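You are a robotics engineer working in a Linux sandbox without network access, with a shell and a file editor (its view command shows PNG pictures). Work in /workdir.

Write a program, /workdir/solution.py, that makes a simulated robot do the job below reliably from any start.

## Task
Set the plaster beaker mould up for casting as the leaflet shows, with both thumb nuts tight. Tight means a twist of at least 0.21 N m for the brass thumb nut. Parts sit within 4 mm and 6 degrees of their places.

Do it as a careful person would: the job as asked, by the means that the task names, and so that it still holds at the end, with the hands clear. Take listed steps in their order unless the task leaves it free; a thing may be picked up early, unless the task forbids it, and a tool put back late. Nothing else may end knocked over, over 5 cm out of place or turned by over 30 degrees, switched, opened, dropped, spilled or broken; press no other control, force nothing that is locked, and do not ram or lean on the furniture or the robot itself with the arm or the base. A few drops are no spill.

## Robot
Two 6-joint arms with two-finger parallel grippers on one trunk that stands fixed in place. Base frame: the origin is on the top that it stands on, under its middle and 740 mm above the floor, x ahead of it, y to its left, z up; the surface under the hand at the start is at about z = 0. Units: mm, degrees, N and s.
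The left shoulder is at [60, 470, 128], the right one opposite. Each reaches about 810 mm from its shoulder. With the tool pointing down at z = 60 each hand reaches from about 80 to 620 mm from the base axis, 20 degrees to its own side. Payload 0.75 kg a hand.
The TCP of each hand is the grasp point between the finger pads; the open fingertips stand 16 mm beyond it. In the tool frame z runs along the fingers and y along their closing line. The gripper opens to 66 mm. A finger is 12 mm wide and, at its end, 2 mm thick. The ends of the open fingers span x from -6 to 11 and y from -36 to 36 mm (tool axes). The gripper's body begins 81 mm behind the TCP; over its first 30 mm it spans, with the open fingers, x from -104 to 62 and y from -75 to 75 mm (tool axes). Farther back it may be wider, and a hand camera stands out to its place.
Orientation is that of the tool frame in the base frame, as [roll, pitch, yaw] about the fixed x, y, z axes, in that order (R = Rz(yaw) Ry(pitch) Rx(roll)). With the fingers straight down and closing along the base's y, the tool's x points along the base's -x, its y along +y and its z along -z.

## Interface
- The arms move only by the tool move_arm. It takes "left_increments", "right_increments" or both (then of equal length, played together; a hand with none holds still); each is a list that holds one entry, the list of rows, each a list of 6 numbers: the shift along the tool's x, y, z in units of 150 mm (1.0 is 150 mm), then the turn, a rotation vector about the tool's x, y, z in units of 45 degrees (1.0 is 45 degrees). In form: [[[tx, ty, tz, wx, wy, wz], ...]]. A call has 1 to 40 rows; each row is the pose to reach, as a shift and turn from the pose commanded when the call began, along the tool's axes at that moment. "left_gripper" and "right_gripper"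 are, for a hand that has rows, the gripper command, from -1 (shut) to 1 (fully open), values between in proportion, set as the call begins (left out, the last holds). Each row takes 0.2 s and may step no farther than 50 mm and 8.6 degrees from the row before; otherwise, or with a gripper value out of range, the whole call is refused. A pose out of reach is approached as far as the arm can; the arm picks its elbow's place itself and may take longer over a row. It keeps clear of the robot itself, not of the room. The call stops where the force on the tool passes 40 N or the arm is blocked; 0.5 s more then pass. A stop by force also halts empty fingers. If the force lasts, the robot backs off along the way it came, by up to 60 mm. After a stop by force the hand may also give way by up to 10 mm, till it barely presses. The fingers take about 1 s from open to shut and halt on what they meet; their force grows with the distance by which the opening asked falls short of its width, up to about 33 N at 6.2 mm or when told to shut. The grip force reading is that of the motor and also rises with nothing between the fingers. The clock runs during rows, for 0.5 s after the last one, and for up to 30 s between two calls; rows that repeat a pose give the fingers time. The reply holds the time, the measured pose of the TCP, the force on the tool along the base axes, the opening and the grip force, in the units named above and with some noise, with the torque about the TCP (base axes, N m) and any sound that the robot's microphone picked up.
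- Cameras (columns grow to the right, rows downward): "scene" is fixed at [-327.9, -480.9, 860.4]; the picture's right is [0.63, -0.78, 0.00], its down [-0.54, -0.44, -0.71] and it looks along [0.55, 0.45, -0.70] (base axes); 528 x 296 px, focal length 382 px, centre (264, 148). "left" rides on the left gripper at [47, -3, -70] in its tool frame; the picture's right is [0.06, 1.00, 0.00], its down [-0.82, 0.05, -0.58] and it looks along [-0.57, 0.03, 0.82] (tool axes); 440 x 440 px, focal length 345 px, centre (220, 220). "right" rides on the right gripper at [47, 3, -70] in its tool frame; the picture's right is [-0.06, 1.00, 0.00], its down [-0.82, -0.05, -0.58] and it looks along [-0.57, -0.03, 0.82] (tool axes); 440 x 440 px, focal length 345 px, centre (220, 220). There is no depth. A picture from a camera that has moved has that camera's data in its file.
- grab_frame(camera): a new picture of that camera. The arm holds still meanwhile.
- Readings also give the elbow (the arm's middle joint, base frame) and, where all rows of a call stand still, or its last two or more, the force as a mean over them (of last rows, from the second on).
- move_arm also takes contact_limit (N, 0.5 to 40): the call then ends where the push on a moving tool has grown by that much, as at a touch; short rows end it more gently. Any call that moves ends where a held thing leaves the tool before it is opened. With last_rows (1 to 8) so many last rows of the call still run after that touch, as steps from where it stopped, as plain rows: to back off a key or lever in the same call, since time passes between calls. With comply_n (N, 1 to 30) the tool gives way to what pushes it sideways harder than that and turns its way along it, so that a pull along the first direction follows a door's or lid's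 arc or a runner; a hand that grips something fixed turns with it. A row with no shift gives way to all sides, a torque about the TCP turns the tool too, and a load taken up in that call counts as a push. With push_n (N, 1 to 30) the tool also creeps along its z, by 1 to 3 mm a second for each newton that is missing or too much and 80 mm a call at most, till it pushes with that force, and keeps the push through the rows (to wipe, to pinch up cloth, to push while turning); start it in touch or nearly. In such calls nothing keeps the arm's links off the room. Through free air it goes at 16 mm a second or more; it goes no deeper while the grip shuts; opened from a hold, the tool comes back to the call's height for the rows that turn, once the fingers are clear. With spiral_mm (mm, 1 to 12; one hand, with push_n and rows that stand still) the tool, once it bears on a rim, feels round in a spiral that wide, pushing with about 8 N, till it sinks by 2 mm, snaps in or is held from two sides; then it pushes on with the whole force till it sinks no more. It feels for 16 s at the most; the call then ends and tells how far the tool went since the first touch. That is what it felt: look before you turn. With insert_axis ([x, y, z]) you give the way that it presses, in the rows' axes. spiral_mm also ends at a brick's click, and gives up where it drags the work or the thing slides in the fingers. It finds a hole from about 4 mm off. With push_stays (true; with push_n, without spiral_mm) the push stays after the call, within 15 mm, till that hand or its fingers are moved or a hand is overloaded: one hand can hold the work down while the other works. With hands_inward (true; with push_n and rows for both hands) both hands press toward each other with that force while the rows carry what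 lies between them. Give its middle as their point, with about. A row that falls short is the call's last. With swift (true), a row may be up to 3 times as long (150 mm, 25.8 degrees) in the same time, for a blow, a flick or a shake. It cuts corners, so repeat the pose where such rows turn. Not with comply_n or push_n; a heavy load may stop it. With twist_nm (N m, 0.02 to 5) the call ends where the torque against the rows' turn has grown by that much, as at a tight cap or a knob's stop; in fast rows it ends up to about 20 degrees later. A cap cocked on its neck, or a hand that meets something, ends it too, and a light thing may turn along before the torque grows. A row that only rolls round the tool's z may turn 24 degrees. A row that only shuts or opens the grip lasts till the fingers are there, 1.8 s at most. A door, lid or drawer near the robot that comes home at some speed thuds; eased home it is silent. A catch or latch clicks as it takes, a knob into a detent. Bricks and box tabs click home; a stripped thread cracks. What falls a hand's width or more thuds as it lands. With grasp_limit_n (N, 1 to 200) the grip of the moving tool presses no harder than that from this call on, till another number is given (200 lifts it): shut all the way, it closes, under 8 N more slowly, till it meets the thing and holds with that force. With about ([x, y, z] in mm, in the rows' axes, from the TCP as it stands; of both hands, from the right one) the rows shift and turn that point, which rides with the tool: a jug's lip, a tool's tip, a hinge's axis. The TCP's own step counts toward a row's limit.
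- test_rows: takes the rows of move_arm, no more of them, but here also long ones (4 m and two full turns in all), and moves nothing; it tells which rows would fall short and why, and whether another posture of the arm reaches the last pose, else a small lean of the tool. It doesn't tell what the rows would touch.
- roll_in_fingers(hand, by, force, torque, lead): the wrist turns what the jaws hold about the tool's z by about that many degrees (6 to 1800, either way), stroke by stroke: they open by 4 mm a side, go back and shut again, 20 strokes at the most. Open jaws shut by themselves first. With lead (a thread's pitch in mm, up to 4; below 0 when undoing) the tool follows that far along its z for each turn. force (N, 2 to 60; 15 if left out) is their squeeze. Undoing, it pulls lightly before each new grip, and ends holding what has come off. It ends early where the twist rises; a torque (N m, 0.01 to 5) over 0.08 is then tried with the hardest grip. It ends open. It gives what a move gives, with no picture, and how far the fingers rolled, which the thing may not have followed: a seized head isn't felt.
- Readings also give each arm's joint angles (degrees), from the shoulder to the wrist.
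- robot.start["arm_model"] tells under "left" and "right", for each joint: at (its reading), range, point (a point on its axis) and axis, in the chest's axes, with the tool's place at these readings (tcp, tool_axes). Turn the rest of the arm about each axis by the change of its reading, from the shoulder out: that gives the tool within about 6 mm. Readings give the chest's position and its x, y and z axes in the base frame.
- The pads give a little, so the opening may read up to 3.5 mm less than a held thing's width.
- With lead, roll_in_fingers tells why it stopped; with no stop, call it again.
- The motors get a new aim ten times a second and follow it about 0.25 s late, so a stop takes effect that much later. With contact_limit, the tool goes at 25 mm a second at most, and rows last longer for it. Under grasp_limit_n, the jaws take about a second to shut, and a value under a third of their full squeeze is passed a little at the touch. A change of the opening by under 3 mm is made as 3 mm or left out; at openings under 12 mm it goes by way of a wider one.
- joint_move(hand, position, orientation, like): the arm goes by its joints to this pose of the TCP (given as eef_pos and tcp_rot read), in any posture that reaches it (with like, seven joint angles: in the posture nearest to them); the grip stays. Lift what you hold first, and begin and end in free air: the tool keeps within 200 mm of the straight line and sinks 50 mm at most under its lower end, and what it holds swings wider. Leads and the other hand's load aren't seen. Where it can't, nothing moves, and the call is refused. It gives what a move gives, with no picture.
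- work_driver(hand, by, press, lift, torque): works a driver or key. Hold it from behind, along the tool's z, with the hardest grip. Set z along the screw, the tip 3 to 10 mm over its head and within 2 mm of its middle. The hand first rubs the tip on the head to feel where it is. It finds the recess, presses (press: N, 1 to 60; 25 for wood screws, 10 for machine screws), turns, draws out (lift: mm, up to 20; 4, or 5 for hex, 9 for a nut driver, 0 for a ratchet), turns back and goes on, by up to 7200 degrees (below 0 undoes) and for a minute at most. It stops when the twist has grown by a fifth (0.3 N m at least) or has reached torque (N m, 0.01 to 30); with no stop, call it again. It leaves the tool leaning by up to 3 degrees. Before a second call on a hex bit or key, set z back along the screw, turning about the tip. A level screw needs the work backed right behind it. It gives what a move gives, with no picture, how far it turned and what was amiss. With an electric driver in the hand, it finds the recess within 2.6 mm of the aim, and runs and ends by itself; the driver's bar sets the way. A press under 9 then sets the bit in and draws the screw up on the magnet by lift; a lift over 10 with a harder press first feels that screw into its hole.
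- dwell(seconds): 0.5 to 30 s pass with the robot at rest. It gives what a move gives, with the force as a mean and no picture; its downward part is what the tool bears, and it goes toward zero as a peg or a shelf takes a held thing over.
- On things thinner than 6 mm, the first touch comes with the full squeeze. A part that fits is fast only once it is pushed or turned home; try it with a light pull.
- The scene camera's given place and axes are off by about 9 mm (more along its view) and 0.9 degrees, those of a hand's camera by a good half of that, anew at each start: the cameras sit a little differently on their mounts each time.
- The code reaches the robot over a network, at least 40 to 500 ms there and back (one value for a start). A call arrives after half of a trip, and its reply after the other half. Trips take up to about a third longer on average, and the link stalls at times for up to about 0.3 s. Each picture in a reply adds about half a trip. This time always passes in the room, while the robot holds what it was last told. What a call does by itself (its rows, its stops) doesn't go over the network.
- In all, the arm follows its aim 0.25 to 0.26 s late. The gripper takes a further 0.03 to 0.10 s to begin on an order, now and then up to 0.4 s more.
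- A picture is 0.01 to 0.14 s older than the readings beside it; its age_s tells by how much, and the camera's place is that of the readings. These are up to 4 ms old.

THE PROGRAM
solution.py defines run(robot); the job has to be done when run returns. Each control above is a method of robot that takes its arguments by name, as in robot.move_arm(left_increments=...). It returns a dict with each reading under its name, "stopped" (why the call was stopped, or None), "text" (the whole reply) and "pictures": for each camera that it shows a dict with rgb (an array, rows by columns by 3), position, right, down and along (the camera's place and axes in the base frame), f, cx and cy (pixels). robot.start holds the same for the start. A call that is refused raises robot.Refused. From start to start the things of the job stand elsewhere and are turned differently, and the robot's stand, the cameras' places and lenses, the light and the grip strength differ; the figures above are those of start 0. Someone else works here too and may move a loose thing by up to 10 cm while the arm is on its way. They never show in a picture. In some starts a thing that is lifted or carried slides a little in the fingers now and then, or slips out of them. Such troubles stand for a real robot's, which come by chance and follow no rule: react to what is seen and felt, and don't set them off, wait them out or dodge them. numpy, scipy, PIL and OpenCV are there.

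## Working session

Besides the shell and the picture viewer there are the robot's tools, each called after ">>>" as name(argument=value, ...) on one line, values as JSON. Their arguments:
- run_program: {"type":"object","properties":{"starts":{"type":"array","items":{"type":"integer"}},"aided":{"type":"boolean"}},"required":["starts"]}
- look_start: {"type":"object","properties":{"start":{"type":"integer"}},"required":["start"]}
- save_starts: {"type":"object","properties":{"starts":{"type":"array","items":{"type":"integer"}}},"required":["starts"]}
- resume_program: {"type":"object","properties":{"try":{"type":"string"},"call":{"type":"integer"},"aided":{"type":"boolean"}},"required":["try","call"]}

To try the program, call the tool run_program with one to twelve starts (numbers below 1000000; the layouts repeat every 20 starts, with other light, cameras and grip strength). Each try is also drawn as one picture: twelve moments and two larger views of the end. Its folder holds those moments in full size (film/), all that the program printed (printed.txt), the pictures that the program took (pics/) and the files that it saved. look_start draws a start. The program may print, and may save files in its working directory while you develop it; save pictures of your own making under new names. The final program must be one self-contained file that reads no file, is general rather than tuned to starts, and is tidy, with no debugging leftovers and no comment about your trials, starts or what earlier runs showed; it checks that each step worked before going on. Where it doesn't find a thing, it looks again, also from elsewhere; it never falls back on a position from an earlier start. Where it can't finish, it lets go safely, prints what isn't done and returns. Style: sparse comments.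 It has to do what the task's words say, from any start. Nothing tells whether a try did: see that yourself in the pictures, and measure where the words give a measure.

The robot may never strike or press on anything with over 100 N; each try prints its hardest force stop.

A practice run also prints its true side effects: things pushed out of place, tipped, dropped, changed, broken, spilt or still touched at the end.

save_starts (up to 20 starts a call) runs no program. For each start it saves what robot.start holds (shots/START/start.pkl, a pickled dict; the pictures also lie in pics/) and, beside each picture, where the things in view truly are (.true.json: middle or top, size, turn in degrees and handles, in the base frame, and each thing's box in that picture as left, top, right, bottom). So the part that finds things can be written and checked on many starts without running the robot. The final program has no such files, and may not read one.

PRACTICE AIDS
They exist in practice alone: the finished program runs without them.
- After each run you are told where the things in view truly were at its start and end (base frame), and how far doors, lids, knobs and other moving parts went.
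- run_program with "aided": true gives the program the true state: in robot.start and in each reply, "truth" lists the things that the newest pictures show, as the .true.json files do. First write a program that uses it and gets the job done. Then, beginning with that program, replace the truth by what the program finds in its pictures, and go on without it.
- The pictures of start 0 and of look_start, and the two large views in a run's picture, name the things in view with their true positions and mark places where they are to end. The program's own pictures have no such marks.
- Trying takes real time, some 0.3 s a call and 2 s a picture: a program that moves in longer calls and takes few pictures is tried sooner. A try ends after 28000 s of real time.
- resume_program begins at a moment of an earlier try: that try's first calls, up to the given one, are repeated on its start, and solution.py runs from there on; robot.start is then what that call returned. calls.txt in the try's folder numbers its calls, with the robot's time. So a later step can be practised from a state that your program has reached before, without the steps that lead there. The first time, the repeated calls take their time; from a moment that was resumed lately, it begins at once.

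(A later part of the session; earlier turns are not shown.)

```bash
cd /workdir; ls; ls src dev runs | head -100; wc -l src/*.py
```

```text
__pycache__
dev
pics
runs
shots
solution.py
src
start0
v
dev:
base0.py
base1.py
build.sh
cal.py
chaos.py
cmp.py
ed.py
find.py
fit0.py
held.py
hoops.py
hunt.py
lead.py
lib.py
log.py
margin.py
mont.py
plan.py
rec.py
reg.py
reheld.py
rel.py
resume.py
show.py
stiff.py
t_noise.py
t_steer.py
t_survey.py
tail.py

runs:
003_start0
004_start0
005_start0
006_start0
006_start3
007_start0
007_start1
007_start2
008_start0
009_start0
009_start1
009_start2
010_start4
011_start4
012_start10
012_start11
012_start3
012_start5
012_start6
012_start7
012_start8
012_start9
013_start1
013_start12
013_start13
014_start13
015_start1
015_start12
015_start13
016_start1
016_start12
016_start13
017_start12
018_start12
019_start0
019_start1
019_start12
020_start0
021_start0
021_start1
021_start2
021_start3
022_start4
023_start4
024_start0
024_start1
024_start4
024_start8
025_start1
025_start4
025_start5
025_start8
025_start9
026_start12
026_start13
026_start2
026_start3
026_start8
026_start9
027_start10
027_start11
027_start12
027_start14
027_start6
027_start7
027_start8
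027_start9
028_start15
   87 src/a_geometry.py
  184 src/b_shapes.py
  244 src/c_vision.py
  104 src/d_arm.py
  162 src/e_hand.py
  206 src/f_bench.py
  296 src/g_plan.py
  229 src/h_eyes.py
  415 src/i_job.py
 1927 total
```

```bash
cd /workdir; cat src/i_job.py
```

```text
# ---------------------------------------------------------------- the job

# Each step's part, its seat on the base, and the earlier steps whose parts it has to line up with.
STEPS = {
    "foot block": ("foot block", pose((0, 0, 22)), []),
    "rear half": ("half", pose((0, 0, 42)), ["foot block"]),
    "front half": ("half", pose((0, 0, 42), (0, 0, 180)), ["rear half"]),
    "hoop": ("hoop", pose((0, 0, 90)), ["rear half", "front half"]),
    "collar": ("collar", pose((0, 0, 108)), ["rear half", "front half"]),
    "bar": ("bar", pose((0, 0, 141.5)), []),
    "first nut": ("nut", pose((STUD_X, 0, 161)), []),
    "second nut": ("nut", pose((-STUD_X, 0, 161)), []),
    "funnel": ("funnel", pose((0, 0, 133.5)), ["bar"]),
}
PITCH, THREAD, TIGHT, WRIST_FRICTION = 1.25, 7.5, 0.21, 0.06
SEATED, FLUSH, PERCHED, MOST_TRIES = 3.3, 1.1, 25.5, 30


class Job(Scout):
    def __init__(self, hands):
        super().__init__(hands)
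        self.parts = {step: Part(name) for step, (name, _, _) in STEPS.items()}
        self.done, self.tries, self.presses = set(), Counter(), 0

    def pending(self):
        return [step for step in STEPS if step not in self.done]

    def goal(self, step):
        _, seat, guides = STEPS[step]
        offsets = [between(self.base.pose, self.parts[guide].pose @ inv(STEPS[guide][1])) for guide in guides]
        return self.base.pose @ nudge(np.mean(offsets or [np.zeros(6)], 0) * (1, 1, 0, 0, 0, 1)) @ seat

    def offset(self, step):
        """How far the worst point of a step's part is beside and above its seat."""
        part, goal = self.parts[step], self.goal(step)
        off = apply(part.nearest_twin(goal), part.shape.outer) - apply(goal, part.shape.outer)
        return norm(off[:, :2], axis=1).max(), off[:, 2].max()

    def take(self, hand, part, pinch, grip):
        views = []
        for height in (56, 0):
            self.go(hand, hand.leaning(raised(backed(part.pose @ grip, APPROACH), height)), opening=pinch.opening)
            views.append(hand.look())
            fit = self.track(part, views[-1], [(3, 4), (9, 6, 0.1)])
            if fit.quality < 0.45:
                raise Trouble(f"the {part.name} isn't where it was")
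            part.put(fit.pose)
        both = self.refit(part, views, 2, 3)
        part.put(self.levelled(both if both.quality > fit.quality - 0.15 else fit, self.besides(part)))
        hand.slide(backed(part.pose @ grip, APPROACH - 8))
        hand.slide(part.pose @ grip, 8)
        part.pinch = pinch
        hand.grip(0, grasp_limit_n=part.kind.squeeze)
        if not max(2, pinch.width - 6) < hand.width < min(pinch.width + 9, pinch.opening - 4):
            hand.grip(pinch.opening)
            raise Trouble(f"the grip missed the {part.name}")
        hand.held = part
        part.put(part.pose, hand.tool)
        part.local[1, 3] -= (part.local @ grip)[1, 3]
        self.lift(hand, hand.tool())

    def lift(self, hand, start, height=26):
        """Lifts the held part. A half that comes up with the hoop is set back and shaken off."""
        halves = [self.parts[step] for step in STEPS["hoop"][2] if hand.held.shape is HOOP and hand.held.bottom > 80]
        ajar = halves and not self.flush()
        for size in (2.5, 4, 4):
            hand.slide(raised(start, height), 10)
            view = hand.look()
            fits = [self.refit(half, [view], 2, 2, [raised(half.pose, height)]) for half in halves]
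            if not any(fit.count > 50 and fit.pose[2, 3] > half.bottom + height / 2 for fit, half in zip(fits, halves)):
                self.see_held(hand, view)
                if ajar:
                    raise Trouble("the halves stand ajar")
                return
            _log("half hangs", loud=1)
            hand.slide(raised(start, 2), 5)
            hand.wiggle(size, 2)
            ajar = True
        self.release(hand)
        self.presses = 0
        raise Trouble("a half is wedged in the hoop")

    def see_held(self, hand, view):
        """Brings the held part's place in the grip up to date. It may have slid or swung between the pads."""
        part, pad = hand.held, pose((2.7, 0, 9))
        ways = between(part.local, pad @ nudge(np.diag([0.5, 0, 4, 0, 1.2, 0])) @ inv(pad) @ part.local)
        fit = self.track(part, view, [(0.5, 0.8), (0.5, 0.8, 0.025), (2, 3, 0.06), (5, 10, 0.1)], ways)
        _log("held %.2f" % fit.quality, fit.doubt[0, 0] ** .5, fit.x.round(1), fit=fit)
        if fit.quality < 0.35:
            raise Trouble(f"the {hand.held.name} doesn't show in the grip")
        hand.held.put(fit.pose, hand.tool)

    def release(self, hand):
        part, hand.held = hand.held, None
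        part.put(part.pose)
        hand.relax()
        hand.grip(part.pinch.opening)
        hand.slide(hand.tool(hand.leaning(backed(hand.tool(), APPROACH - 4))))

    def lay(self, hand, spot=None):
        """Lays the held part on a free spot."""
        part = hand.held
        grip, cost = inv(part.local), np.inf
        if spot is not None:
            costs = self.effort(hand, part, spot @ part.kind.twins @ grip, part.pinch.opening, floor=0, spare=0)
            cost, spot = costs.min(), spot @ part.kind.twins[costs.argmin()]
        if np.isinf(cost):
            cost, spot = self.laying(hand, part, self.places(part, [hand], 8), grip, part.pinch.opening)
        if np.isinf(cost):
            raise Trouble(f"there is no place to lay the {part.name}")
        self.go(hand, hand.leaning(raised(spot @ grip, 22)))
        self.set_down(hand, spot @ grip, 8)

    def set_down(self, hand, T, height):
        part = hand.held
        hand.slide(raised(T, height), 8)
        hand.lower(lambda height: raised(T, height), part.local[:3, 3], 0, np.inf, -16)
        self.release(hand)
        part.lost = tilt(part.pose) > 8 or abs(part.bottom - BOARD_TOP) > 5

    def seat(self, hand, step):
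        """Sets the held part on its seat. A half comes in from the side with its foot ahead, the hoop far wall first."""
        part, kind = hand.held, hand.held.kind
        costs = self.seating(hand, part, self.goal(step), inv(part.local), -1)[:, 0]
        if np.isinf(costs.min()):
            raise Trouble(f"the {part.name} can't be seated in this grip")
        rolls = hand.solve(self.goal(step) @ kind.twins @ inv(part.local))[:, 5]
        twin = kind.twins[np.argmin(costs + abs(rolls - hand.joints[5]) / 60)]
        slant, heights, asides, way, manner = pose(), [0], [0], np.zeros(3), {"entry": kind.entry}
        if part.shape is HALF:
            slant, heights, asides, way = spin(0, -1.2), (4, 13, 25, 40), (-1, 2.5, 2.5, 9), np.array([0, 1, 0])
            manner = {"entry": 3}
        elif part.shape is HOOP:
            way = -np.round((twin @ inv(part.local))[:3, 3] / (75, 60, np.inf))
            wall = pose(-way * HOOP.holes[0].hi)
            slant, heights, asides = wall @ pose(turn=5.5 * np.cross(UP, way)) @ inv(wall), (30, 32.5), (-0.3, 1.7)
            manner = {"entry": 27, "wiggles": [2, 3], "stride": 1.6, "push": 4}

        def tool(height):
            lift = pose(way * np.interp(height, heights, asides) + height * UP)
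            return self.goal(step) @ lift @ slant @ twin @ inv(part.local)

        self.go(hand, hand.leaning(tool(kind.entry + HOVER + (18 if part.shape is HALF else 12))))
        for _ in range(4):
            self.see_seating(hand, step)
            hand.slide(tool(kind.entry + HOVER), 8)
            hand.lower(tool, part.local[:3, 3], home=kind.drop + SEATED, until=kind.drop or -10, **manner)
            self.see_seating(hand, step)
            _log("low", np.round(self.offset(step), 1), between(self.goal(step), part.pose @ inv(twin)).round(1))
            if kind.drop or self.offset(step)[1] < 5.5:
                self.presses = 0
                return self.release(hand)
            hand.relax()
            hand.wiggle(1.5, -6)
            hand.slide(tool(kind.entry + HOVER + 6), 6)
        raise Trouble(f"the {part.name} doesn't go home")

    def see_seating(self, hand, step):
        view = hand.look()
        self.see_held(hand, view)
        self.calibration.see_base(view, self.besides(self.base))
        self.review(STEPS[step][2], [view])

    def press(self, hoop):
        """Presses the high side of a stuck hoop down with the shut fingertips."""
        slope, perched = hoop.pose[2, :2], self.offset("hoop")[1] > PERCHED
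        place = np.array([40 * slope[0] / max(norm(slope), 0.04), np.copysign(46.5, slope[1]), 18])
        top, opposite = point(hoop.pose, place), point(hoop.pose, place * (-1, -1, 1))
        tip = np.array([2.7, 0, FINGER_TIP])
        T = pose(top + 20 * UP) @ spin(2, heading(hoop.pose) + np.array([90, 270])) @ DOWN @ pose(-tip)
        options = [(hand, q) for hand in self.hands for q in hand.leaning(T)]
        costs = [self.effort(hand, hoop, raised(hand.tool(q[None]), -20), 0, 0, spare=0)[0] for hand, q in options]
        if np.isinf(min(costs)):
            raise Trouble("no hand can press the hoop")
        hand, q = options[np.argmin(costs)]
        T = pose(top - point(hand.tool(q), tip)) @ hand.tool(q)
        self.go(hand, hand.leaning(raised(T, 25)), opening=0)
        hand.slide(raised(T, 7), 8)
        depth = max(opposite[2] - 10, self.goal("hoop")[2, 3] + 19) - top[2]
        home, push = (-3, 3) if perched else (np.inf, 9)
        hand.lower(lambda height: raised(T, height), tip, 2, home, depth, push=push)
        self.presses += 1
        hand.slide(raised(T, 15))
        return hand

    def see_hoop(self, hoop, views):
        """The hoop's fit on the halves, and its worth. Their edges can pass for its own, so its colour decides."""
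        def overlap(poses):
            return np.mean([view.overlap(HOOP, back @ poses, screens) for view, back, screens in fits[0].views], 0)

        fits = [self.refit(hoop, views, *span) for span in [(2, 3), (4, 9)]]
        grid = nudge(list(product([0], [0], range(0, 28, 3), range(-8, 9, 4), (-6, 0, 6), [0])))
        grid = self.goal("hoop") @ pose(HOOP.middle) @ grid @ pose(-HOOP.middle)
        fits += [Fit(HOOP, views, T, fits[0].doubt, self.besides(hoop)).adjust((8, 5, 3, 2))
                 for T in grid[np.argsort(-overlap(grid))[:6]]]
        worths = step(overlap([fit.pose for fit in fits]), 0.1, 0.95) * [fit.quality + 0.1 for fit in fits]
        return fits[worths.argmax()], worths.max()

    def inspect(self, hand, step):
        """Looks at a part on the base, and from a second side if it isn't plainly home."""
        part, views = self.parts[step], []
        top = point(self.goal(step), part.shape.middle * (1, 1, 2))
        part.lost = True
        for _ in range(2):
            views += self.another_view(hand, part, top, max(170, part.shape.size), views)
            if not views:
                break
            self.calibration.loosen(0.4, 0.2)
            self.calibration.see_base(views[-1], self.besides(self.base) + [part])
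            goal = self.goal(step)
            part.put(part.nearest_twin(goal))
            if part.shape is HOOP:
                fit, worth = self.see_hoop(part, views)
            else:
                fit = self.refit(part, views, 2, 3, blend(part.pose, goal, [0.5, 1]))
                worth = fit.quality
            part.put(fit.pose, self.base.frame)
            part.lost = worth < GOOD_FIT
            self.review(STEPS[step][2], views)
            _log("saw %.2f" % worth, np.round(self.offset(step), 1), "bulge %.1f" % self.bulge() if step in ("front half", "hoop") else "", fit=fit)
            if self.seated(step) and part.shape is not HOOP:
                break

    def bulge(self):
        """How much wider or longer than a closed pair the halves stand at their top."""
        top = HALF.solids[1].hi
        corners = np.vstack([apply(inv(self.goal("hoop")) @ self.parts[step].pose, top * [(-1, 1, 1), (1, 1, 1)])
                             for step in STEPS["hoop"][2]])
        return (np.ptp(corners, axis=0) - 2 * top)[:2].max()

    def flush(self):
        beside, above = self.offset("hoop")
        return beside < 7 and above < PERCHED or self.bulge() < FLUSH + min(0.15 * self.tries["front half"], 1)

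    def seated(self, step):
        part, (beside, above) = self.parts[step], self.offset(step)
        above -= np.clip(0.5 * (self.presses - 6), 0, 1.5) * (part.shape is HOOP)
        beside /= 2 if part.shape is NUT else 1
        return not part.lost and max(beside, above) < SEATED and (step != "front half" or self.flush())

    def pressable(self, hoop):
        """Whether the hoop is round the halves, or so nearly that a few presses may rock it on."""
        (beside, above), slant = self.offset("hoop"), tilt(hoop.pose)
        hopeful = slant < 14 and self.presses < (7 if self.flush() else 2)
        return beside < 7 and above < PERCHED + min(slant, 10) * hopeful

    def settle(self, step):
        part = self.parts[step]
        part.put(upright(part.nearest_twin(self.goal(step)), part.shape.hi * UP), self.base.frame)

    def review(self, steps, views):
        """Brings the poses of these steps' seated parts up to date."""
        for step in steps:
            fit = self.refit(self.parts[step], views, 1.2, 0.8)
            _log("review", step, "%.2f" % fit.quality, fit.count, fit.x.round(1))
            if fit.count > 50 and fit.quality > GOOD_FIT:
                self.parts[step].put(fit.pose)
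                self.settle(step)

    def tighten(self, step):
        """Turns a nut down in strokes, by small steps near the bar, till the wrist feels more than the twist asked for."""
        nut = self.parts[step]
        hand, grip, sweep = self.plan_strokes(nut)
        pinch, twists = nut.kind.pinches[0], [0, 0]

        def tool(angle, height=0):
            return raised(nut.pose, height) @ spin(2, -angle) @ grip

        def turn(start, end):
            hand.follow(hand.solve(tool(np.linspace(start, end, int(abs(end - start) / 7.6) + 2)[1:])))
            return end

        def tight():
            second, first = sorted(twists)[-2:]
            plain = first > TIGHT + 0.13 and second > TIGHT - 0.04
            return plain or (first + second) / 2 > TIGHT + max(0.02, 0.12 - 0.006 * len(twists))

        self.go(hand, hand.leaning(tool(0, 30)), opening=pinch.opening)
        seen = self.refit(nut, [hand.look()], 1.5, 0.2)
        nut.put(pose(seen.pose[:3, 3]) @ spin(2, heading(nut.pose)), self.base.frame)
        hand.slide(tool(0, 18))
        hand.slide(tool(0), 6)
        for _ in range(int(1.5 * THREAD / PITCH * 360 / sweep) + 4):
            hand.grip(0, grasp_limit_n=nut.kind.squeeze)
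            angle, strained = 0, 0
            while angle < sweep and strained < 5 and pinch.width - 3 < hand.width < pinch.width + 3 and not tight():
                room = (self.offset(step)[1] + THREAD) * (len(twists) < 3)
                stride = 4 if strained else 45 if room > 3.8 else 20 if room > 2.6 else 8
                angle = turn(angle, min(sweep, angle + stride))
                twist = hand.torque[2] - WRIST_FRICTION
                strained = strained + 1 if twist > 0.1 or strained > 1 else 0
                twists += [twist] * (strained > 0)
            hand.relax()
            hand.grip(pinch.opening)
            nut.put(raised(nut.pose, -PITCH * angle / 360), self.base.frame)
            _log("stroke", hand.side, round(tilt(grip @ DOWN)), angle, nut.local[2, 3].round(1), (100 * np.array(twists[2:])).round().astype(int), loud=tight())
            if tight():
                return hand
            if angle < sweep and not strained or len(twists) > 30:
                break
            turn(angle, 0)
        raise Trouble("the nut doesn't come tight")

    def swap(self, step):
        """Lets a step use the other part of its kind, if neither is on the base yet."""
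        for other in self.pending()[1:2]:
            if STEPS[other][0] == STEPS[step][0] and self.offset(step)[0] > 40:
                self.parts[step], self.parts[other] = self.parts[other], self.parts[step]

    def advance(self, step):
        """Does the next thing that a step needs."""
        part = self.parts[step]
        on_top = [later for later in self.pending()[1:] if self.offset(later)[0] < 60 and self.parts[later].bottom > 45]
        if self.seated(step):
            self.settle(step)
            if part.shape is NUT:
                hand = self.tighten(step)
                self.calibration.loosen(2, 1.5)
                self.inspect(hand, step)
                if part.lost or self.offset(step)[1] > SEATED - THREAD:
                    raise Trouble("the nut isn't down on the bar")
            _log("DONE", step)
            self.done.add(step)
        elif on_top:
            hand, pinch, grip, _ = self.plan(self.parts[on_top[-1]], self.goal(on_top[-1]))
            self.take(hand, self.parts[on_top[-1]], pinch, grip)
            self.lay(hand)
        elif part.shape is HOOP and self.pressable(part):
            self.inspect(self.press(part), step)
        else:
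            try:
                hand, pinch, grip, spot = self.plan(part, self.goal(step))
            except Trouble:
                self.swap(step)
                raise
            _log("plan", hand.side, "lean %d" % tilt(part.pose @ grip @ DOWN), "" if spot is None else "relay %d" % tilt(spot))
            self.take(hand, part, pinch, grip)
            if spot is None:
                self.seat(hand, step)
                self.inspect(hand, step)
            else:
                self.lay(hand, spot)

    def let_go(self):
        """Lays down what a hand still holds: on a free spot, or else right below."""
        for hand in self.hands:
            part = hand.held
            for spot_wanted in (True, False):
                height = part.bottom - BOARD_TOP if part else 0
                try:
                    if hand.held and hand.width > max(2, part.pinch.width / 3):
                        self.lay(hand) if spot_wanted else self.set_down(hand, raised(hand.tool(), -height), height)
                except Trouble:
                    continue
            if hand.held:
                part.put(raised(part.pose, -0.8 * height))
                hand.held, part.lost = None, True

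    def take_stock(self):
        """Finds what is lost, and undoes the last steps if their parts have been knocked off their seats."""
        views = self.check_base()
        for step, part in self.parts.items():
            if part.lost and self.offset(step)[0] < 10:
                self.inspect(views[-1].arm, step)
        for part in [part for part in self.parts.values() if part.lost]:
            self.relocate(part)
            _log("found", part.middle.round().astype(int), round(tilt(part.pose)), loud=1)
        for step in reversed([step for step in STEPS if step in self.done]):
            part = self.parts[step]
            if part.shape is not NUT and self.refit(part, views, 1, 0.7).quality < GOOD_FIT:
                self.inspect(views[-1].arm, step)
            self.review([step], views)
            if not self.seated(step):
                _log("UNDO", step, loud=1)
                self.done.discard(step)
                if part.lost:
                    self.relocate(part)
            elif step != "front half":
                break

    def look_round(self):
        views = self.survey()
        self.find_parts(views, list(self.parts.values()))
        self.find_label(views)

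    def work(self):
        self.look_round()
        while self.pending():
            step = self.pending()[0]
            self.tries[step] += 1
            self.spare = max(0, 3 - self.tries[step] // 4)
            if self.tries[step] > MOST_TRIES:
                raise Trouble(f"the {step} can't be brought home")
            try:
                if any(part.lost for part in self.parts.values()):
                    self.take_stock()
                step = self.pending()[0]
                self.advance(step)
            except (Trouble, LinAlgError) as trouble:
                _log(*_why(), loud=1)
                self.let_go()
                self.parts[step].lost = True
                self.tries[step] += MOST_TRIES // 2 if "force" in str(trouble) else 1


def run(robot):
    hands = [Hand(robot, side) for side in ("left", "right")]
    hands[0].other, hands[1].other = hands[::-1]
    job = Job(hands)
    for action in (job.work, job.let_go, *(partial(job.park, hand) for hand in hands)):
        try:
            action()
        except (Trouble, LinAlgError) as trouble:
            print(f"Stopped: {trouble}.")
    print(f"Not done: {', '.join(job.pending())}." if job.pending() else "The mould is set up.")
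```

```bash
cd /workdir; cat src/a_geometry.py src/b_shapes.py src/c_vision.py
```

```text
"""Sets the plaster beaker mould up in the leaflet's order. Units: mm, degrees, N, N m."""
from collections import Counter
from copy import copy
from functools import cached_property, partial
from itertools import product

import cv2
import numpy as np
from numpy.linalg import LinAlgError, inv, norm
from scipy.spatial.transform import Rotation

UP, FLAT = np.array([0.0, 0.0, 1.0]), np.array([1.0, 1.0, 0.0])


class Trouble(Exception):
    """A step did not work."""


# ---------------------------------------------------------------- poses

def pose(position=(0, 0, 0), turn=(0, 0, 0)):
    position, turn = np.broadcast_arrays(np.array(position, float), np.radians(turn))
    T = np.zeros(position.shape[:-1] + (4, 4))
    T[..., :3, :3] = Rotation.from_rotvec(turn.reshape(-1, 3).copy()).as_matrix().reshape(turn.shape + (3,))
    T[..., :3, 3] = position
    T[..., 3, 3] = 1
    return T


def spin(axis, degrees):
    a = np.radians(degrees)
    i, j = (axis + 1) % 3, (axis + 2) % 3
    T = np.zeros(np.shape(a) + (4, 4))
    T[..., axis, axis] = T[..., 3, 3] = 1
    T[..., i, i] = T[..., j, j] = np.cos(a)
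    T[..., j, i], T[..., i, j] = np.sin(a), -np.sin(a)
    return T


def nudge(x):
    x = np.asarray(x, float)
    return pose(x[..., :3], x[..., 3:])


def between(A, B):
    """The shift and turn that take pose A to pose B, in A's axes."""
    D = inv(A) @ B
    turn = Rotation.from_matrix(D[..., :3, :3].reshape(-1, 3, 3)).as_rotvec(degrees=True)
    return np.concatenate([D[..., :3, 3], turn.reshape(D.shape[:-2] + (3,))], -1)


def apply(T, points):
    return np.asarray(points) @ np.swapaxes(T[..., :3, :3], -1, -2) + T[..., None, :3, 3]


def point(T, p):
    return T[..., :3, :3] @ np.asarray(p, float) + T[..., :3, 3]


def raised(T, height):
    return pose(np.multiply.outer(height, UP)) @ T


def backed(T, length):
    return T @ pose(np.multiply.outer(length, -UP))


def unit(v):
    return v / (norm(v, axis=-1, keepdims=True) + 1e-9)


def heading(T):
    return np.degrees(np.arctan2(T[..., 1, 0], T[..., 0, 0]))


def tilt(T):
    return np.degrees(np.arccos(np.clip(T[..., 2, 2], -1, 1)))


def camera_pose(picture):
    axes = np.array([picture["right"], picture["down"], picture["along"]]).T
    return pose(picture["position"], Rotation.from_matrix(axes).as_rotvec(degrees=True))


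DOWN = spin(1, 180)


# ---------------------------------------------------------------- shapes

class Box:
    def __init__(self, x, y, z):
        self.lo, self.hi = np.array([sorted(s) if np.ndim(s) else (-s, s) for s in (x, y, z)], float).T

    def distance(self, p):
        d = np.maximum(self.lo - p, p - self.hi)
        return norm(np.maximum(d, 0), axis=-1) + np.minimum(d.max(-1), 0)

    def crossing(self, p, ray, inset):
        a, b = (self.lo + inset - p) / (ray + 1e-12), (self.hi - inset - p) / (ray + 1e-12)
        return np.minimum(a, b).max(-1), np.maximum(a, b).min(-1)

    def edges(self):
        corners = np.array(list(product(*zip(self.lo, self.hi))))
        return [line(corners[i], corners[i | bit]) for i in range(8) for bit in (1, 2, 4) if not i & bit]

    def outline(self, eye):
        return []


class Round:
    """An upright cylinder, or a cone if the radius at the top is given."""

    def __init__(self, radius, z, x=0.0, top=None):
        self.r0, self.r1 = radius, radius if top is None else top
        self.z0, self.z1 = z
        self.x = x
        wide = max(self.r0, self.r1)
        self.lo, self.hi = np.array([x - wide, -wide, self.z0]), np.array([x + wide, wide, self.z1])

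    def radius(self, z):
        return self.r0 + (self.r1 - self.r0) * (z - self.z0) / (self.z1 - self.z0)

    def distance(self, p):
        z = p[..., 2]
        a = np.hypot(p[..., 0] - self.x, p[..., 1]) - self.radius(np.clip(z, self.z0, self.z1))
        b = np.maximum(self.z0 - z, z - self.z1)
        return np.hypot(np.maximum(a, 0), np.maximum(b, 0)) + np.minimum(np.maximum(a, b), 0)

    def crossing(self, p, ray, inset):
        o, d = p[..., :2] - (self.x, 0), ray[..., :2]
        dd = (d * d).sum(-1) + 1e-12
        middle = -(o * d).sum(-1) / dd
        half = np.sqrt(np.maximum(middle ** 2 - ((o * o).sum(-1) - (min(self.r0, self.r1) - inset) ** 2) / dd, 0))
        a, b = ((z - p[..., 2]) / (ray[..., 2] + 1e-12) for z in (self.z0 + inset, self.z1 - inset))
        return np.maximum(middle - half, np.minimum(a, b)), np.minimum(middle + half, np.maximum(a, b))

    def edges(self):
        return [circle(self.r0, self.z0, self.x), circle(self.r1, self.z1, self.x)]

    def outline(self, eye):
        c = self.radius(eye[2]) / (np.hypot(eye[0] - self.x, eye[1]) + 1e-9)
        if abs(c) >= 1:
            return []
        sides = np.arctan2(eye[1], eye[0] - self.x) + np.arccos(c) * np.array([-1, 1])
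        return [line(*[(self.x + r * np.cos(a), r * np.sin(a), z) for r, z in ((self.r0, self.z0), (self.r1, self.z1))])
                for a in sides]


def line(a, b, spacing=2.0):
    """Edge samples, as rows of position and direction."""
    a, b = np.array(a, float), np.array(b, float)
    n = int(np.clip(norm(b - a) / spacing, 2, 80))
    along = np.arange(1, n)[:, None] / n
    return np.hstack([a + along * (b - a), np.tile(unit(b - a), (n - 1, 1))])


def circle(radius, z, x=0.0):
    a = np.linspace(0, 2 * np.pi, int(max(24, 3.2 * radius)), endpoint=False) + 0.05
    return np.c_[x + radius * np.cos(a), radius * np.sin(a), z + 0 * a, -np.sin(a), np.cos(a), 0 * a]


class Shape:
    """Solids less holes. Its colour shows at the points inner, and not at the points around."""

    around = np.zeros((0, 3))

    def __init__(self, colour, solids, holes=(), lines=()):
        self.colour, self.solids, self.holes = colour, solids, holes
        self.lo, self.hi = np.min([s.lo for s in solids], 0), np.max([s.hi for s in solids], 0)
        self.middle, self.size = (self.lo + self.hi) / 2, norm(self.hi - self.lo)
        creases = np.vstack([e for s in [*solids, *holes] for e in s.edges()] + list(lines))
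        _, first = np.unique(creases[:, :3].round(1), axis=0, return_index=True)
        creases = creases[np.sort(first)]
        self.creases = creases[abs(self.distance(creases[:, :3])) < 0.05]

    @cached_property
    def inner(self):
        p = np.random.default_rng(0).uniform(self.lo, self.hi, (12000, 3))
        return self.spread(p[self.distance(p) < -1], 48)

    @cached_property
    def outer(self):
        return self.spread(self.creases[:, :3], 90)

    def spread(self, p, count):
        gap, chosen = norm(p - self.middle, axis=1) + 1e3, []
        for _ in range(count):
            chosen.append(p[gap.argmax()])
            gap = np.minimum(gap, norm(p - chosen[-1], axis=1))
        return np.array(chosen)

    def distance(self, p):
        d = np.min([s.distance(p) for s in self.solids], 0)
        for hole in self.holes:
            d = np.maximum(d, hole.r0 - np.hypot(p[..., 0] - hole.x, p[..., 1]) if isinstance(hole, Round)
                           else (hole.hi[:2] - abs(p[..., :2])).min(-1))
        return d

    def depth(self, p, ray, inset=0.0):
        """How far the rays from p run before they meet the shape."""
        gaps = [hole.crossing(p * FLAT + self.middle * UP, ray * FLAT, -inset) for hole in self.holes]
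        depth = np.inf
        for solid in self.solids:
            a, b = solid.crossing(p, ray, inset)
            a = np.maximum(a, 0)
            for c, d in gaps:
                a = np.where((c < a + 1e-6) & (a < d), d, a)
            depth = np.minimum(depth, np.where(a < b - 1e-6, a, np.inf))
        return depth

    def hides(self, p, eye, inset=0.3):
        return self.depth(p, unit(eye - p), inset) < norm(eye - p, axis=1)

    def edges(self, eye):
        edges = np.vstack([self.creases] + [e for s in self.solids for e in s.outline(eye)])
        return edges[~self.hides(edges[:, :3], eye)]


BOARD_TOP, STUD_X, STUD_TOP = 12.0, 88.0, 178.0
SIDES = (-1, 1)

PLATE = Shape("blue", [Box(109.9, 69.9, (0, 19.9))]
              + [Box(39.5, (46.1 * s, 51 * s), (22, 27.6)) for s in SIDES]
              + [Box((56.2 * s, 61.2 * s), 29.5, (22, 27.6)) for s in SIDES])
BASE = Shape("blue", PLATE.solids + [Round(7.9, (22, 145), STUD_X * s) for s in SIDES]
             + [Round(3.9, (145, STUD_TOP - 0.8), STUD_X * s) for s in SIDES])
BASE.inner = PLATE.inner
FOOT = Shape("white", [Box(54, 44.1, (0, 20)), Round(25, (20, 33.3), top=22)])
HALF = Shape("white", [Box(54, (0.4, 43.8), (0, 48.3)), Box(49.3, (0.4, 39), (48.3, 75))],
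             [Round(26, (0, 75))], [line((26 * s, 0.4, 0), (26 * s, 0.4, 75)) for s in SIDES])
HOOP = Shape("red", [Box(55.8, 45.7, (0.2, 17.8))], [Box(50.2, 40.2, (0.2, 17.8))])
COLLAR = Shape("pink", [Round(21.8, (0, 10), top=24.5), Round(35, (10, 32))], [Round(16, (0, 32))])
BAR = Shape("wood", [Box(105, 22, (0, 12))],
            [Round(12.3, (0, 12))] + [Round(4.7, (0, 12), STUD_X * s) for s in SIDES])
NUT = Shape("brass", [Round(9, (0, 6)), Round(14.6, (6, 17))], [Round(4, (0, 17))])
RING = Shape("wood", [Round(24, (0, 24))], [Round(13.3, (0, 24))])
FUNNEL = Shape("green", [Round(11, (0, 20)), Round(15.5, (20, 24)), Round(15.5, (24, 42), top=28), Round(28, (42, 54))],
               lines=[circle(26, 54)])
LEAFLET = Shape("white", [Box((0, 3), 210, (0, 297))])
LEAFLET.inner, LEAFLET.around = (
    np.vstack([line((x, -y, z), (x, y, z), 16)] + [line((0, y * s, 20), (0, y * s, 200), 16) for s in SIDES])[:, :3]
    for x, y, z in ((0, 203, 16), (-14, 220, 3)))
TRUNK = Shape(None, [Round(64, (0, 140)), Round(48, (0, 900))])
COLUMN = Shape(None, [Round(75, (0, 170))])


class Thing:
    """A shape at a pose. It rides with a frame: the bench, the base or a tool."""

    lost = False

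    def __init__(self, shape, where, frame=pose):
        self.shape = shape
        self.put(where, frame)

    def put(self, where, frame=pose):
        self.frame, self.local = frame, inv(frame()) @ where

    @property
    def pose(self):
        return self.frame() @ self.local

    @property
    def middle(self):
        return point(self.pose, self.shape.middle)

    @property
    def bottom(self):
        return apply(self.pose, self.shape.outer)[:, 2].min()


# ---------------------------------------------------------------- pictures

DIRECTIONS, PIXEL_DOUBT = 8, 1.5
GROUND = np.array([130.0, 116.0, 94.0], np.float32)
FINGER_TIP, WIDEST = 16.0, 66.0
# Outline of the finger on the +y side with the grip shut, in the tool frame.
FINGER_LINES = [((-2.3, 0.2, 16), (-16.7, 4.2, -24)), ((-2.3, 0.2, 16), (7.8, 0.2, 16)), ((7.8, 2, 16), (13, 13.2, -10))]


class Fingers:
    """The fingers' outline as the hand's own camera sees it."""

    colour = None

    def __init__(self, width):
        one = np.vstack([line(a, b, 1.0) for a, b in FINGER_LINES]) + (0, width / 2, 0, 0, 0, 0)
        self.lines = np.vstack([one, one * (1, -1, 1, 1, -1, 1)])

    def edges(self, eye):
        return self.lines


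def step(value, start, end):
    return np.clip((value - start) / (end - start), 0, 1)


class View:
    def __init__(self, arm, picture):
        self.arm, self.width = arm, arm.width
        self.joints = arm.inverse(camera_pose(picture) @ inv(arm.given_mount))
        self.rgb = np.asarray(picture["rgb"], np.float32)
        self.focal, self.centre = picture["f"], np.array([picture["cx"], picture["cy"]]) - 0.5
        self.last = np.array(self.rgb.shape[1::-1]) - 1

    @property
    def camera(self):
        return self.arm.camera(self.joints)

    def pixels(self, p):
        return p[..., :2] / np.maximum(p[..., 2:], 1) * self.focal + self.centre

    def index(self, pixels):
        u = np.clip(pixels + 0.5, 0, self.last).astype(np.intp)
        return u[..., 1], u[..., 0]

    @cached_property
    def frame(self):
        return np.pad(np.ones(self.last[::-1] - 5, bool), 3)

    @cached_property
    def free(self):
        """Pixels that the fingers don't cover."""
        covered = np.zeros(self.frame.shape, np.uint8)
        finger = np.vstack([np.reshape(FINGER_LINES, (-1, 3)), [(-22, 4, -42), (-22, 24, -42), (25, 21, -40)]])
        carriage = np.array(list(product((-22, 24), (10, 45), [-42])))
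        for side, corners in product(SIDES, (finger, carriage)):
            p = apply(inv(self.arm.mount()), (corners + (0, self.width / 2, 0)) * (1, side, 1))
            cv2.fillConvexPoly(covered, cv2.convexHull(self.pixels(p).round().astype(np.int32)), 1)
        return self.frame & (cv2.dilate(covered, np.ones((11, 11))) == 0)

    @cached_property
    def chamfer(self):
        """For each direction, the distance to the nearest edge that runs that way."""
        level = cv2.GaussianBlur(np.log(self.rgb + 20), (0, 0), 0.9)
        gx, gy = cv2.Sobel(level, -1, 1, 0) / 8, cv2.Sobel(level, -1, 0, 1) / 8
        best = (gx * gx + gy * gy).argmax(2)[..., None]
        gx, gy = np.take_along_axis(gx, best, 2)[..., 0], np.take_along_axis(gy, best, 2)[..., 0]
        edge = (cv2.Canny(np.int16(gx * 2000), np.int16(gy * 2000), 50, 110, L2gradient=True) > 0) & self.free
        way = np.arctan2(gx, -gy) / np.pi * DIRECTIONS
        maps = []
        for k in range(DIRECTIONS):
            alike = abs((way - k + DIRECTIONS / 2) % DIRECTIONS - DIRECTIONS / 2) < 1
            maps.append(cv2.distanceTransform(np.uint8(~(edge & alike)), cv2.DIST_L2, 3))
        return np.uint8(np.minimum(maps, 60) * 4)

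    @cached_property
    def colours(self):
        """For each material, how much each pixel looks like it."""
        r, g, b = np.moveaxis(np.log(cv2.GaussianBlur(self.rgb, (0, 0), 1) * self.arm.balance + 6), 2, 0)
        red, blue, light = r - g, b - g, g - np.log(GROUND[1])
        pale, glare = step(light, 0.2, 0.5) * step(red + 0.55 * blue, -0.07, -0.03), step(self.rgb[..., 0], 235, 252)
        rosy = step(light, -0.6, 0.45) * step(red + 0.55 * blue, -0.01, 0.02)
        shares = {
            "blue": step(blue - red, 0.15, 0.35) * step(blue, 0.03, 0.15),
            "white": step(abs(red + 0.04), 0.12, 0.08) * step(abs(blue + 0.08), 0.2, 0.12) * step(light, -1.2, 0.45),
            "pink": np.maximum(step(abs(red - 0.14), 0.12, 0.08), 0.7 * glare) * np.maximum(rosy, pale),
            "wood": step(abs(red - 0.26), 0.115, 0.08) * step(abs(blue + 0.52), 0.28, 0.2),
            "brass": step(abs(red - 0.2), 0.35, 0.22) * step(blue - 0.5 * light, -0.62, -0.82),
            "red": step(red, 0.4, 0.6) * step(red + blue, 0.3, 0.48),
            "green": step(red, -0.2, -0.4) * step(blue, -0.1, -0.25),
        }
        return {name: np.uint8(255 * share) for name, share in shares.items()}

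    def colour(self, name, at=...):
        return self.colours[name][at] / np.float32(255)

    def likeness(self, shape, T):
        if shape.colour is None:
            return 0.0
        at = self.index(self.pixels(apply(T, shape.inner)))
        return np.where(self.free[at], self.colour(shape.colour, at), 0.6).mean(-1)

    def overlap(self, shape, poses, screens):
        """For each pose, how well what shows of the shape coincides with its colour round there (0 to 1)."""
        corners = np.clip(self.pixels(apply(poses, shape.outer)).reshape(-1, 2), 0, self.last)
        pixels = np.random.default_rng(0).uniform(corners.min(0) - 8, corners.max(0) + 8, (3000, 2))
        pixels = pixels[self.free[self.index(pixels)]]
        rays = unit(np.c_[pixels - self.centre, np.full(len(pixels), self.focal)])

        def depth(body, T):
            return body.depth(inv(T)[:3, 3], rays @ T[:3, :3])

        limit = np.min([depth(*screen) for screen in screens], 0)
        shown, alike = np.array([depth(shape, T) < limit for T in poses]), self.colour(shape.colour, self.index(pixels))
        return shown @ alike / (np.maximum(shown, alike).sum(1) + 1)

    def visible(self, shape, T, screens=(), most=260):
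        """Edge samples of a shape at pose T that show; screens may hide them. All poses are in the camera's frame."""
        edges = shape.edges(inv(T)[:3, 3])
        p = apply(T, edges[:, :3])
        shown = (self.frame if isinstance(shape, Fingers) else self.free)[self.index(self.pixels(p))] & (p[:, 2] > 20)
        for other, where in screens:
            back = inv(where)
            shown[shown] = ~other.hides(apply(back, p[shown]), back[:3, 3], -0.7)
        edges = edges[shown]
        return edges[np.linspace(0, len(edges) - 1, min(most, len(edges))).astype(int)]

    def closeness(self, edges, T, blur):
        """How near the picture's edges lie to the samples (0 to 1), for many poses T."""
        R = np.swapaxes(T[:, :3, :3], 1, 2).astype(np.float32)
        p, d = np.float32(edges[:, :3]) @ R + np.float32(T[:, None, :3, 3]), np.float32(edges[:, 3:]) @ R
        way = np.arctan2(d[..., 1] * p[..., 2] - p[..., 1] * d[..., 2], d[..., 0] * p[..., 2] - p[..., 0] * d[..., 2])
        at = self.index(self.pixels(p))
        gap = self.chamfer[(np.rint(way * (DIRECTIONS / np.pi)).astype(np.intp) % DIRECTIONS, *at)]
        worth = 1 / (1 + (np.arange(256, dtype=np.float32) / 4 / blur) ** 2)
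        return np.where(self.free[at], worth[gap], 0.3).mean(1)

    def match(self, edges, T, reach):
        """For each sample, the picture's edge across it: place, normal and weight."""
        u = self.pixels(apply(T, edges[:, :3]))
        along = unit(self.pixels(apply(T, edges[:, :3] + 0.5 * edges[:, 3:])) - u)
        across = along[:, ::-1] * (-1, 1)
        s = np.arange(-reach - 1, reach + 1.1, 0.5)
        grid = u[:, None, None] + s[:, None, None] * across[:, None, None] \
            + np.arange(-2, 3)[:, None] * along[:, None, None]
        grid = np.float32(grid).reshape(len(u), -1, 2)
        strip = cv2.remap(self.rgb, grid, None, cv2.INTER_CUBIC, borderMode=cv2.BORDER_REPLICATE)
        strip = strip.reshape(len(u), len(s), 5, 3).mean(2)
        slope = norm(strip[:, 2:] - strip[:, :-2], axis=2) / (strip.mean((1, 2))[:, None] + 30)
        a, b, c, s = slope[:, :-2], slope[:, 1:-1], slope[:, 2:], s[2:-2]
        merit = ((b >= c) & (b > a)) * 0.6 * np.tanh(b / 0.6) * np.exp(-1.2 * (s / reach) ** 2)
        at = np.arange(len(u)), merit.argmax(1)
        found = s[at[1]] + 0.5 * np.clip(0.5 * (a - c)[at] / ((a - 2 * b + c)[at] - 1e-9), -0.5, 0.5)
        return u + found[:, None] * across, across, step(merit[at], 0.025, 0.1)


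class Sighting:
    """A shape's edges matched in one view."""

    def __init__(self, view, shape, T, reach, screens=()):
        self.view, self.reach = view, reach
        edges = view.visible(shape, T, screens)
        self.points, self.count = edges[:, :3], len(edges)
        self.place, self.across, self.weight = \
            view.match(edges, T, reach) if len(edges) else (np.zeros((0, 2)), np.zeros((0, 2)), np.zeros(0))

    def misses(self, T):
        p = apply(T, self.points)
        scale = np.maximum(1, 170 / np.maximum(p[:, 2], 20))
        return ((self.view.pixels(p) - self.place) * self.across).sum(1), p, scale

    def support(self, T):
        miss, _, scale = self.misses(T)
        return float((self.weight * (abs(miss) < scale)).sum())

    def equations(self, T):
        """Normal equations for a nudge of T."""
        miss, p, scale = self.misses(T)
        slope = np.c_[self.across, -(self.across * p[:, :2]).sum(1) / p[:, 2]] * (self.view.focal / p[:, 2:])
        slope = slope @ T[:3, :3]
        J = np.hstack([slope, np.radians(np.cross(self.points, slope))])
        w = self.weight / (1 + (miss / np.maximum(0.45 * self.reach, 0.8 * scale)) ** 2) ** 2 / scale ** 2
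        return J.T @ (J * w[:, None]), J.T @ (w * miss)


class Fit:
    """The pose, near a guess with the given covariance, at which a shape's edges lie best on those in the views.

    Screens are things that may hide it.
    """

    def __init__(self, shape, views, guess, doubt, screens=()):
        self.shape, self.guess, self.x = shape, guess, np.zeros(6)
        self.doubt = np.diag(np.square(doubt, dtype=float)) if np.ndim(doubt) == 1 else doubt
        self.views = [(view, back, [(s.shape, back @ s.pose) for s in screens])
                      for view, back in ((view, inv(view.camera)) for view in views)]

    @property
    def pose(self):
        return self.guess @ nudge(self.x)

    @property
    def quality(self):
        alike = np.mean([view.likeness(self.shape, back @ self.pose) for view, back, _ in self.views])
        return self.support * min(1, 0.4 + 1.5 * alike)

    @property
    def evidence(self):
        """Grows with the length of the edges that the fit accounts for."""
        return (self.quality - 0.35) * sum(map(len, self.samples(2000)))

    def samples(self, most):
        return [view.visible(self.shape, back @ self.pose, screens, most) for view, back, screens in self.views]

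    def explore(self, rounds=7, tries=240, seed=0):
        random = np.random.default_rng(seed)
        cover, stiffness = self.doubt, inv(self.doubt)
        for k, blur in enumerate(np.geomspace(7, 1.5, rounds)):
            if k % 4 == 0:
                samples = self.samples(110)
            x = np.vstack([self.x, random.multivariate_normal(self.x, cover, tries, method="cholesky")])
            poses, merit = self.guess @ nudge(x), -0.004 * (x @ stiffness * x).sum(1)
            for (view, back, _), edges in zip(self.views, samples):
                if len(edges):
                    merit += (view.closeness(edges, back @ poses, blur) + 0.5 * view.likeness(self.shape, back @ poses)) \
                        * len(edges) / sum(map(len, samples))
            elite = x[np.argsort(-merit)[:tries // 12]]
            self.x, self.merit, cover = elite[0], merit.max(), 0.8 * np.cov(elite.T) + 0.08 * cover
        return self

    def adjust(self, reaches=(4, 3, 2, 2)):
        stiffness = PIXEL_DOUBT ** 2 * inv(self.doubt)
        for reach in reaches:
            seen = [(Sighting(view, self.shape, back @ self.pose, reach, screens), back)
                    for view, back, screens in self.views]
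            for _ in range(3):
                H, g = map(sum, zip(*[sighting.equations(back @ self.pose) for sighting, back in seen]))
                self.x = self.x - np.linalg.solve(H + stiffness, g + stiffness @ self.x)
        self.certainty = H / PIXEL_DOUBT ** 2
        self.count = sum(sighting.count for sighting, _ in seen)
        self.support = sum(sighting.support(back @ self.pose) for sighting, back in seen) / (self.count + 5)
        return self
```

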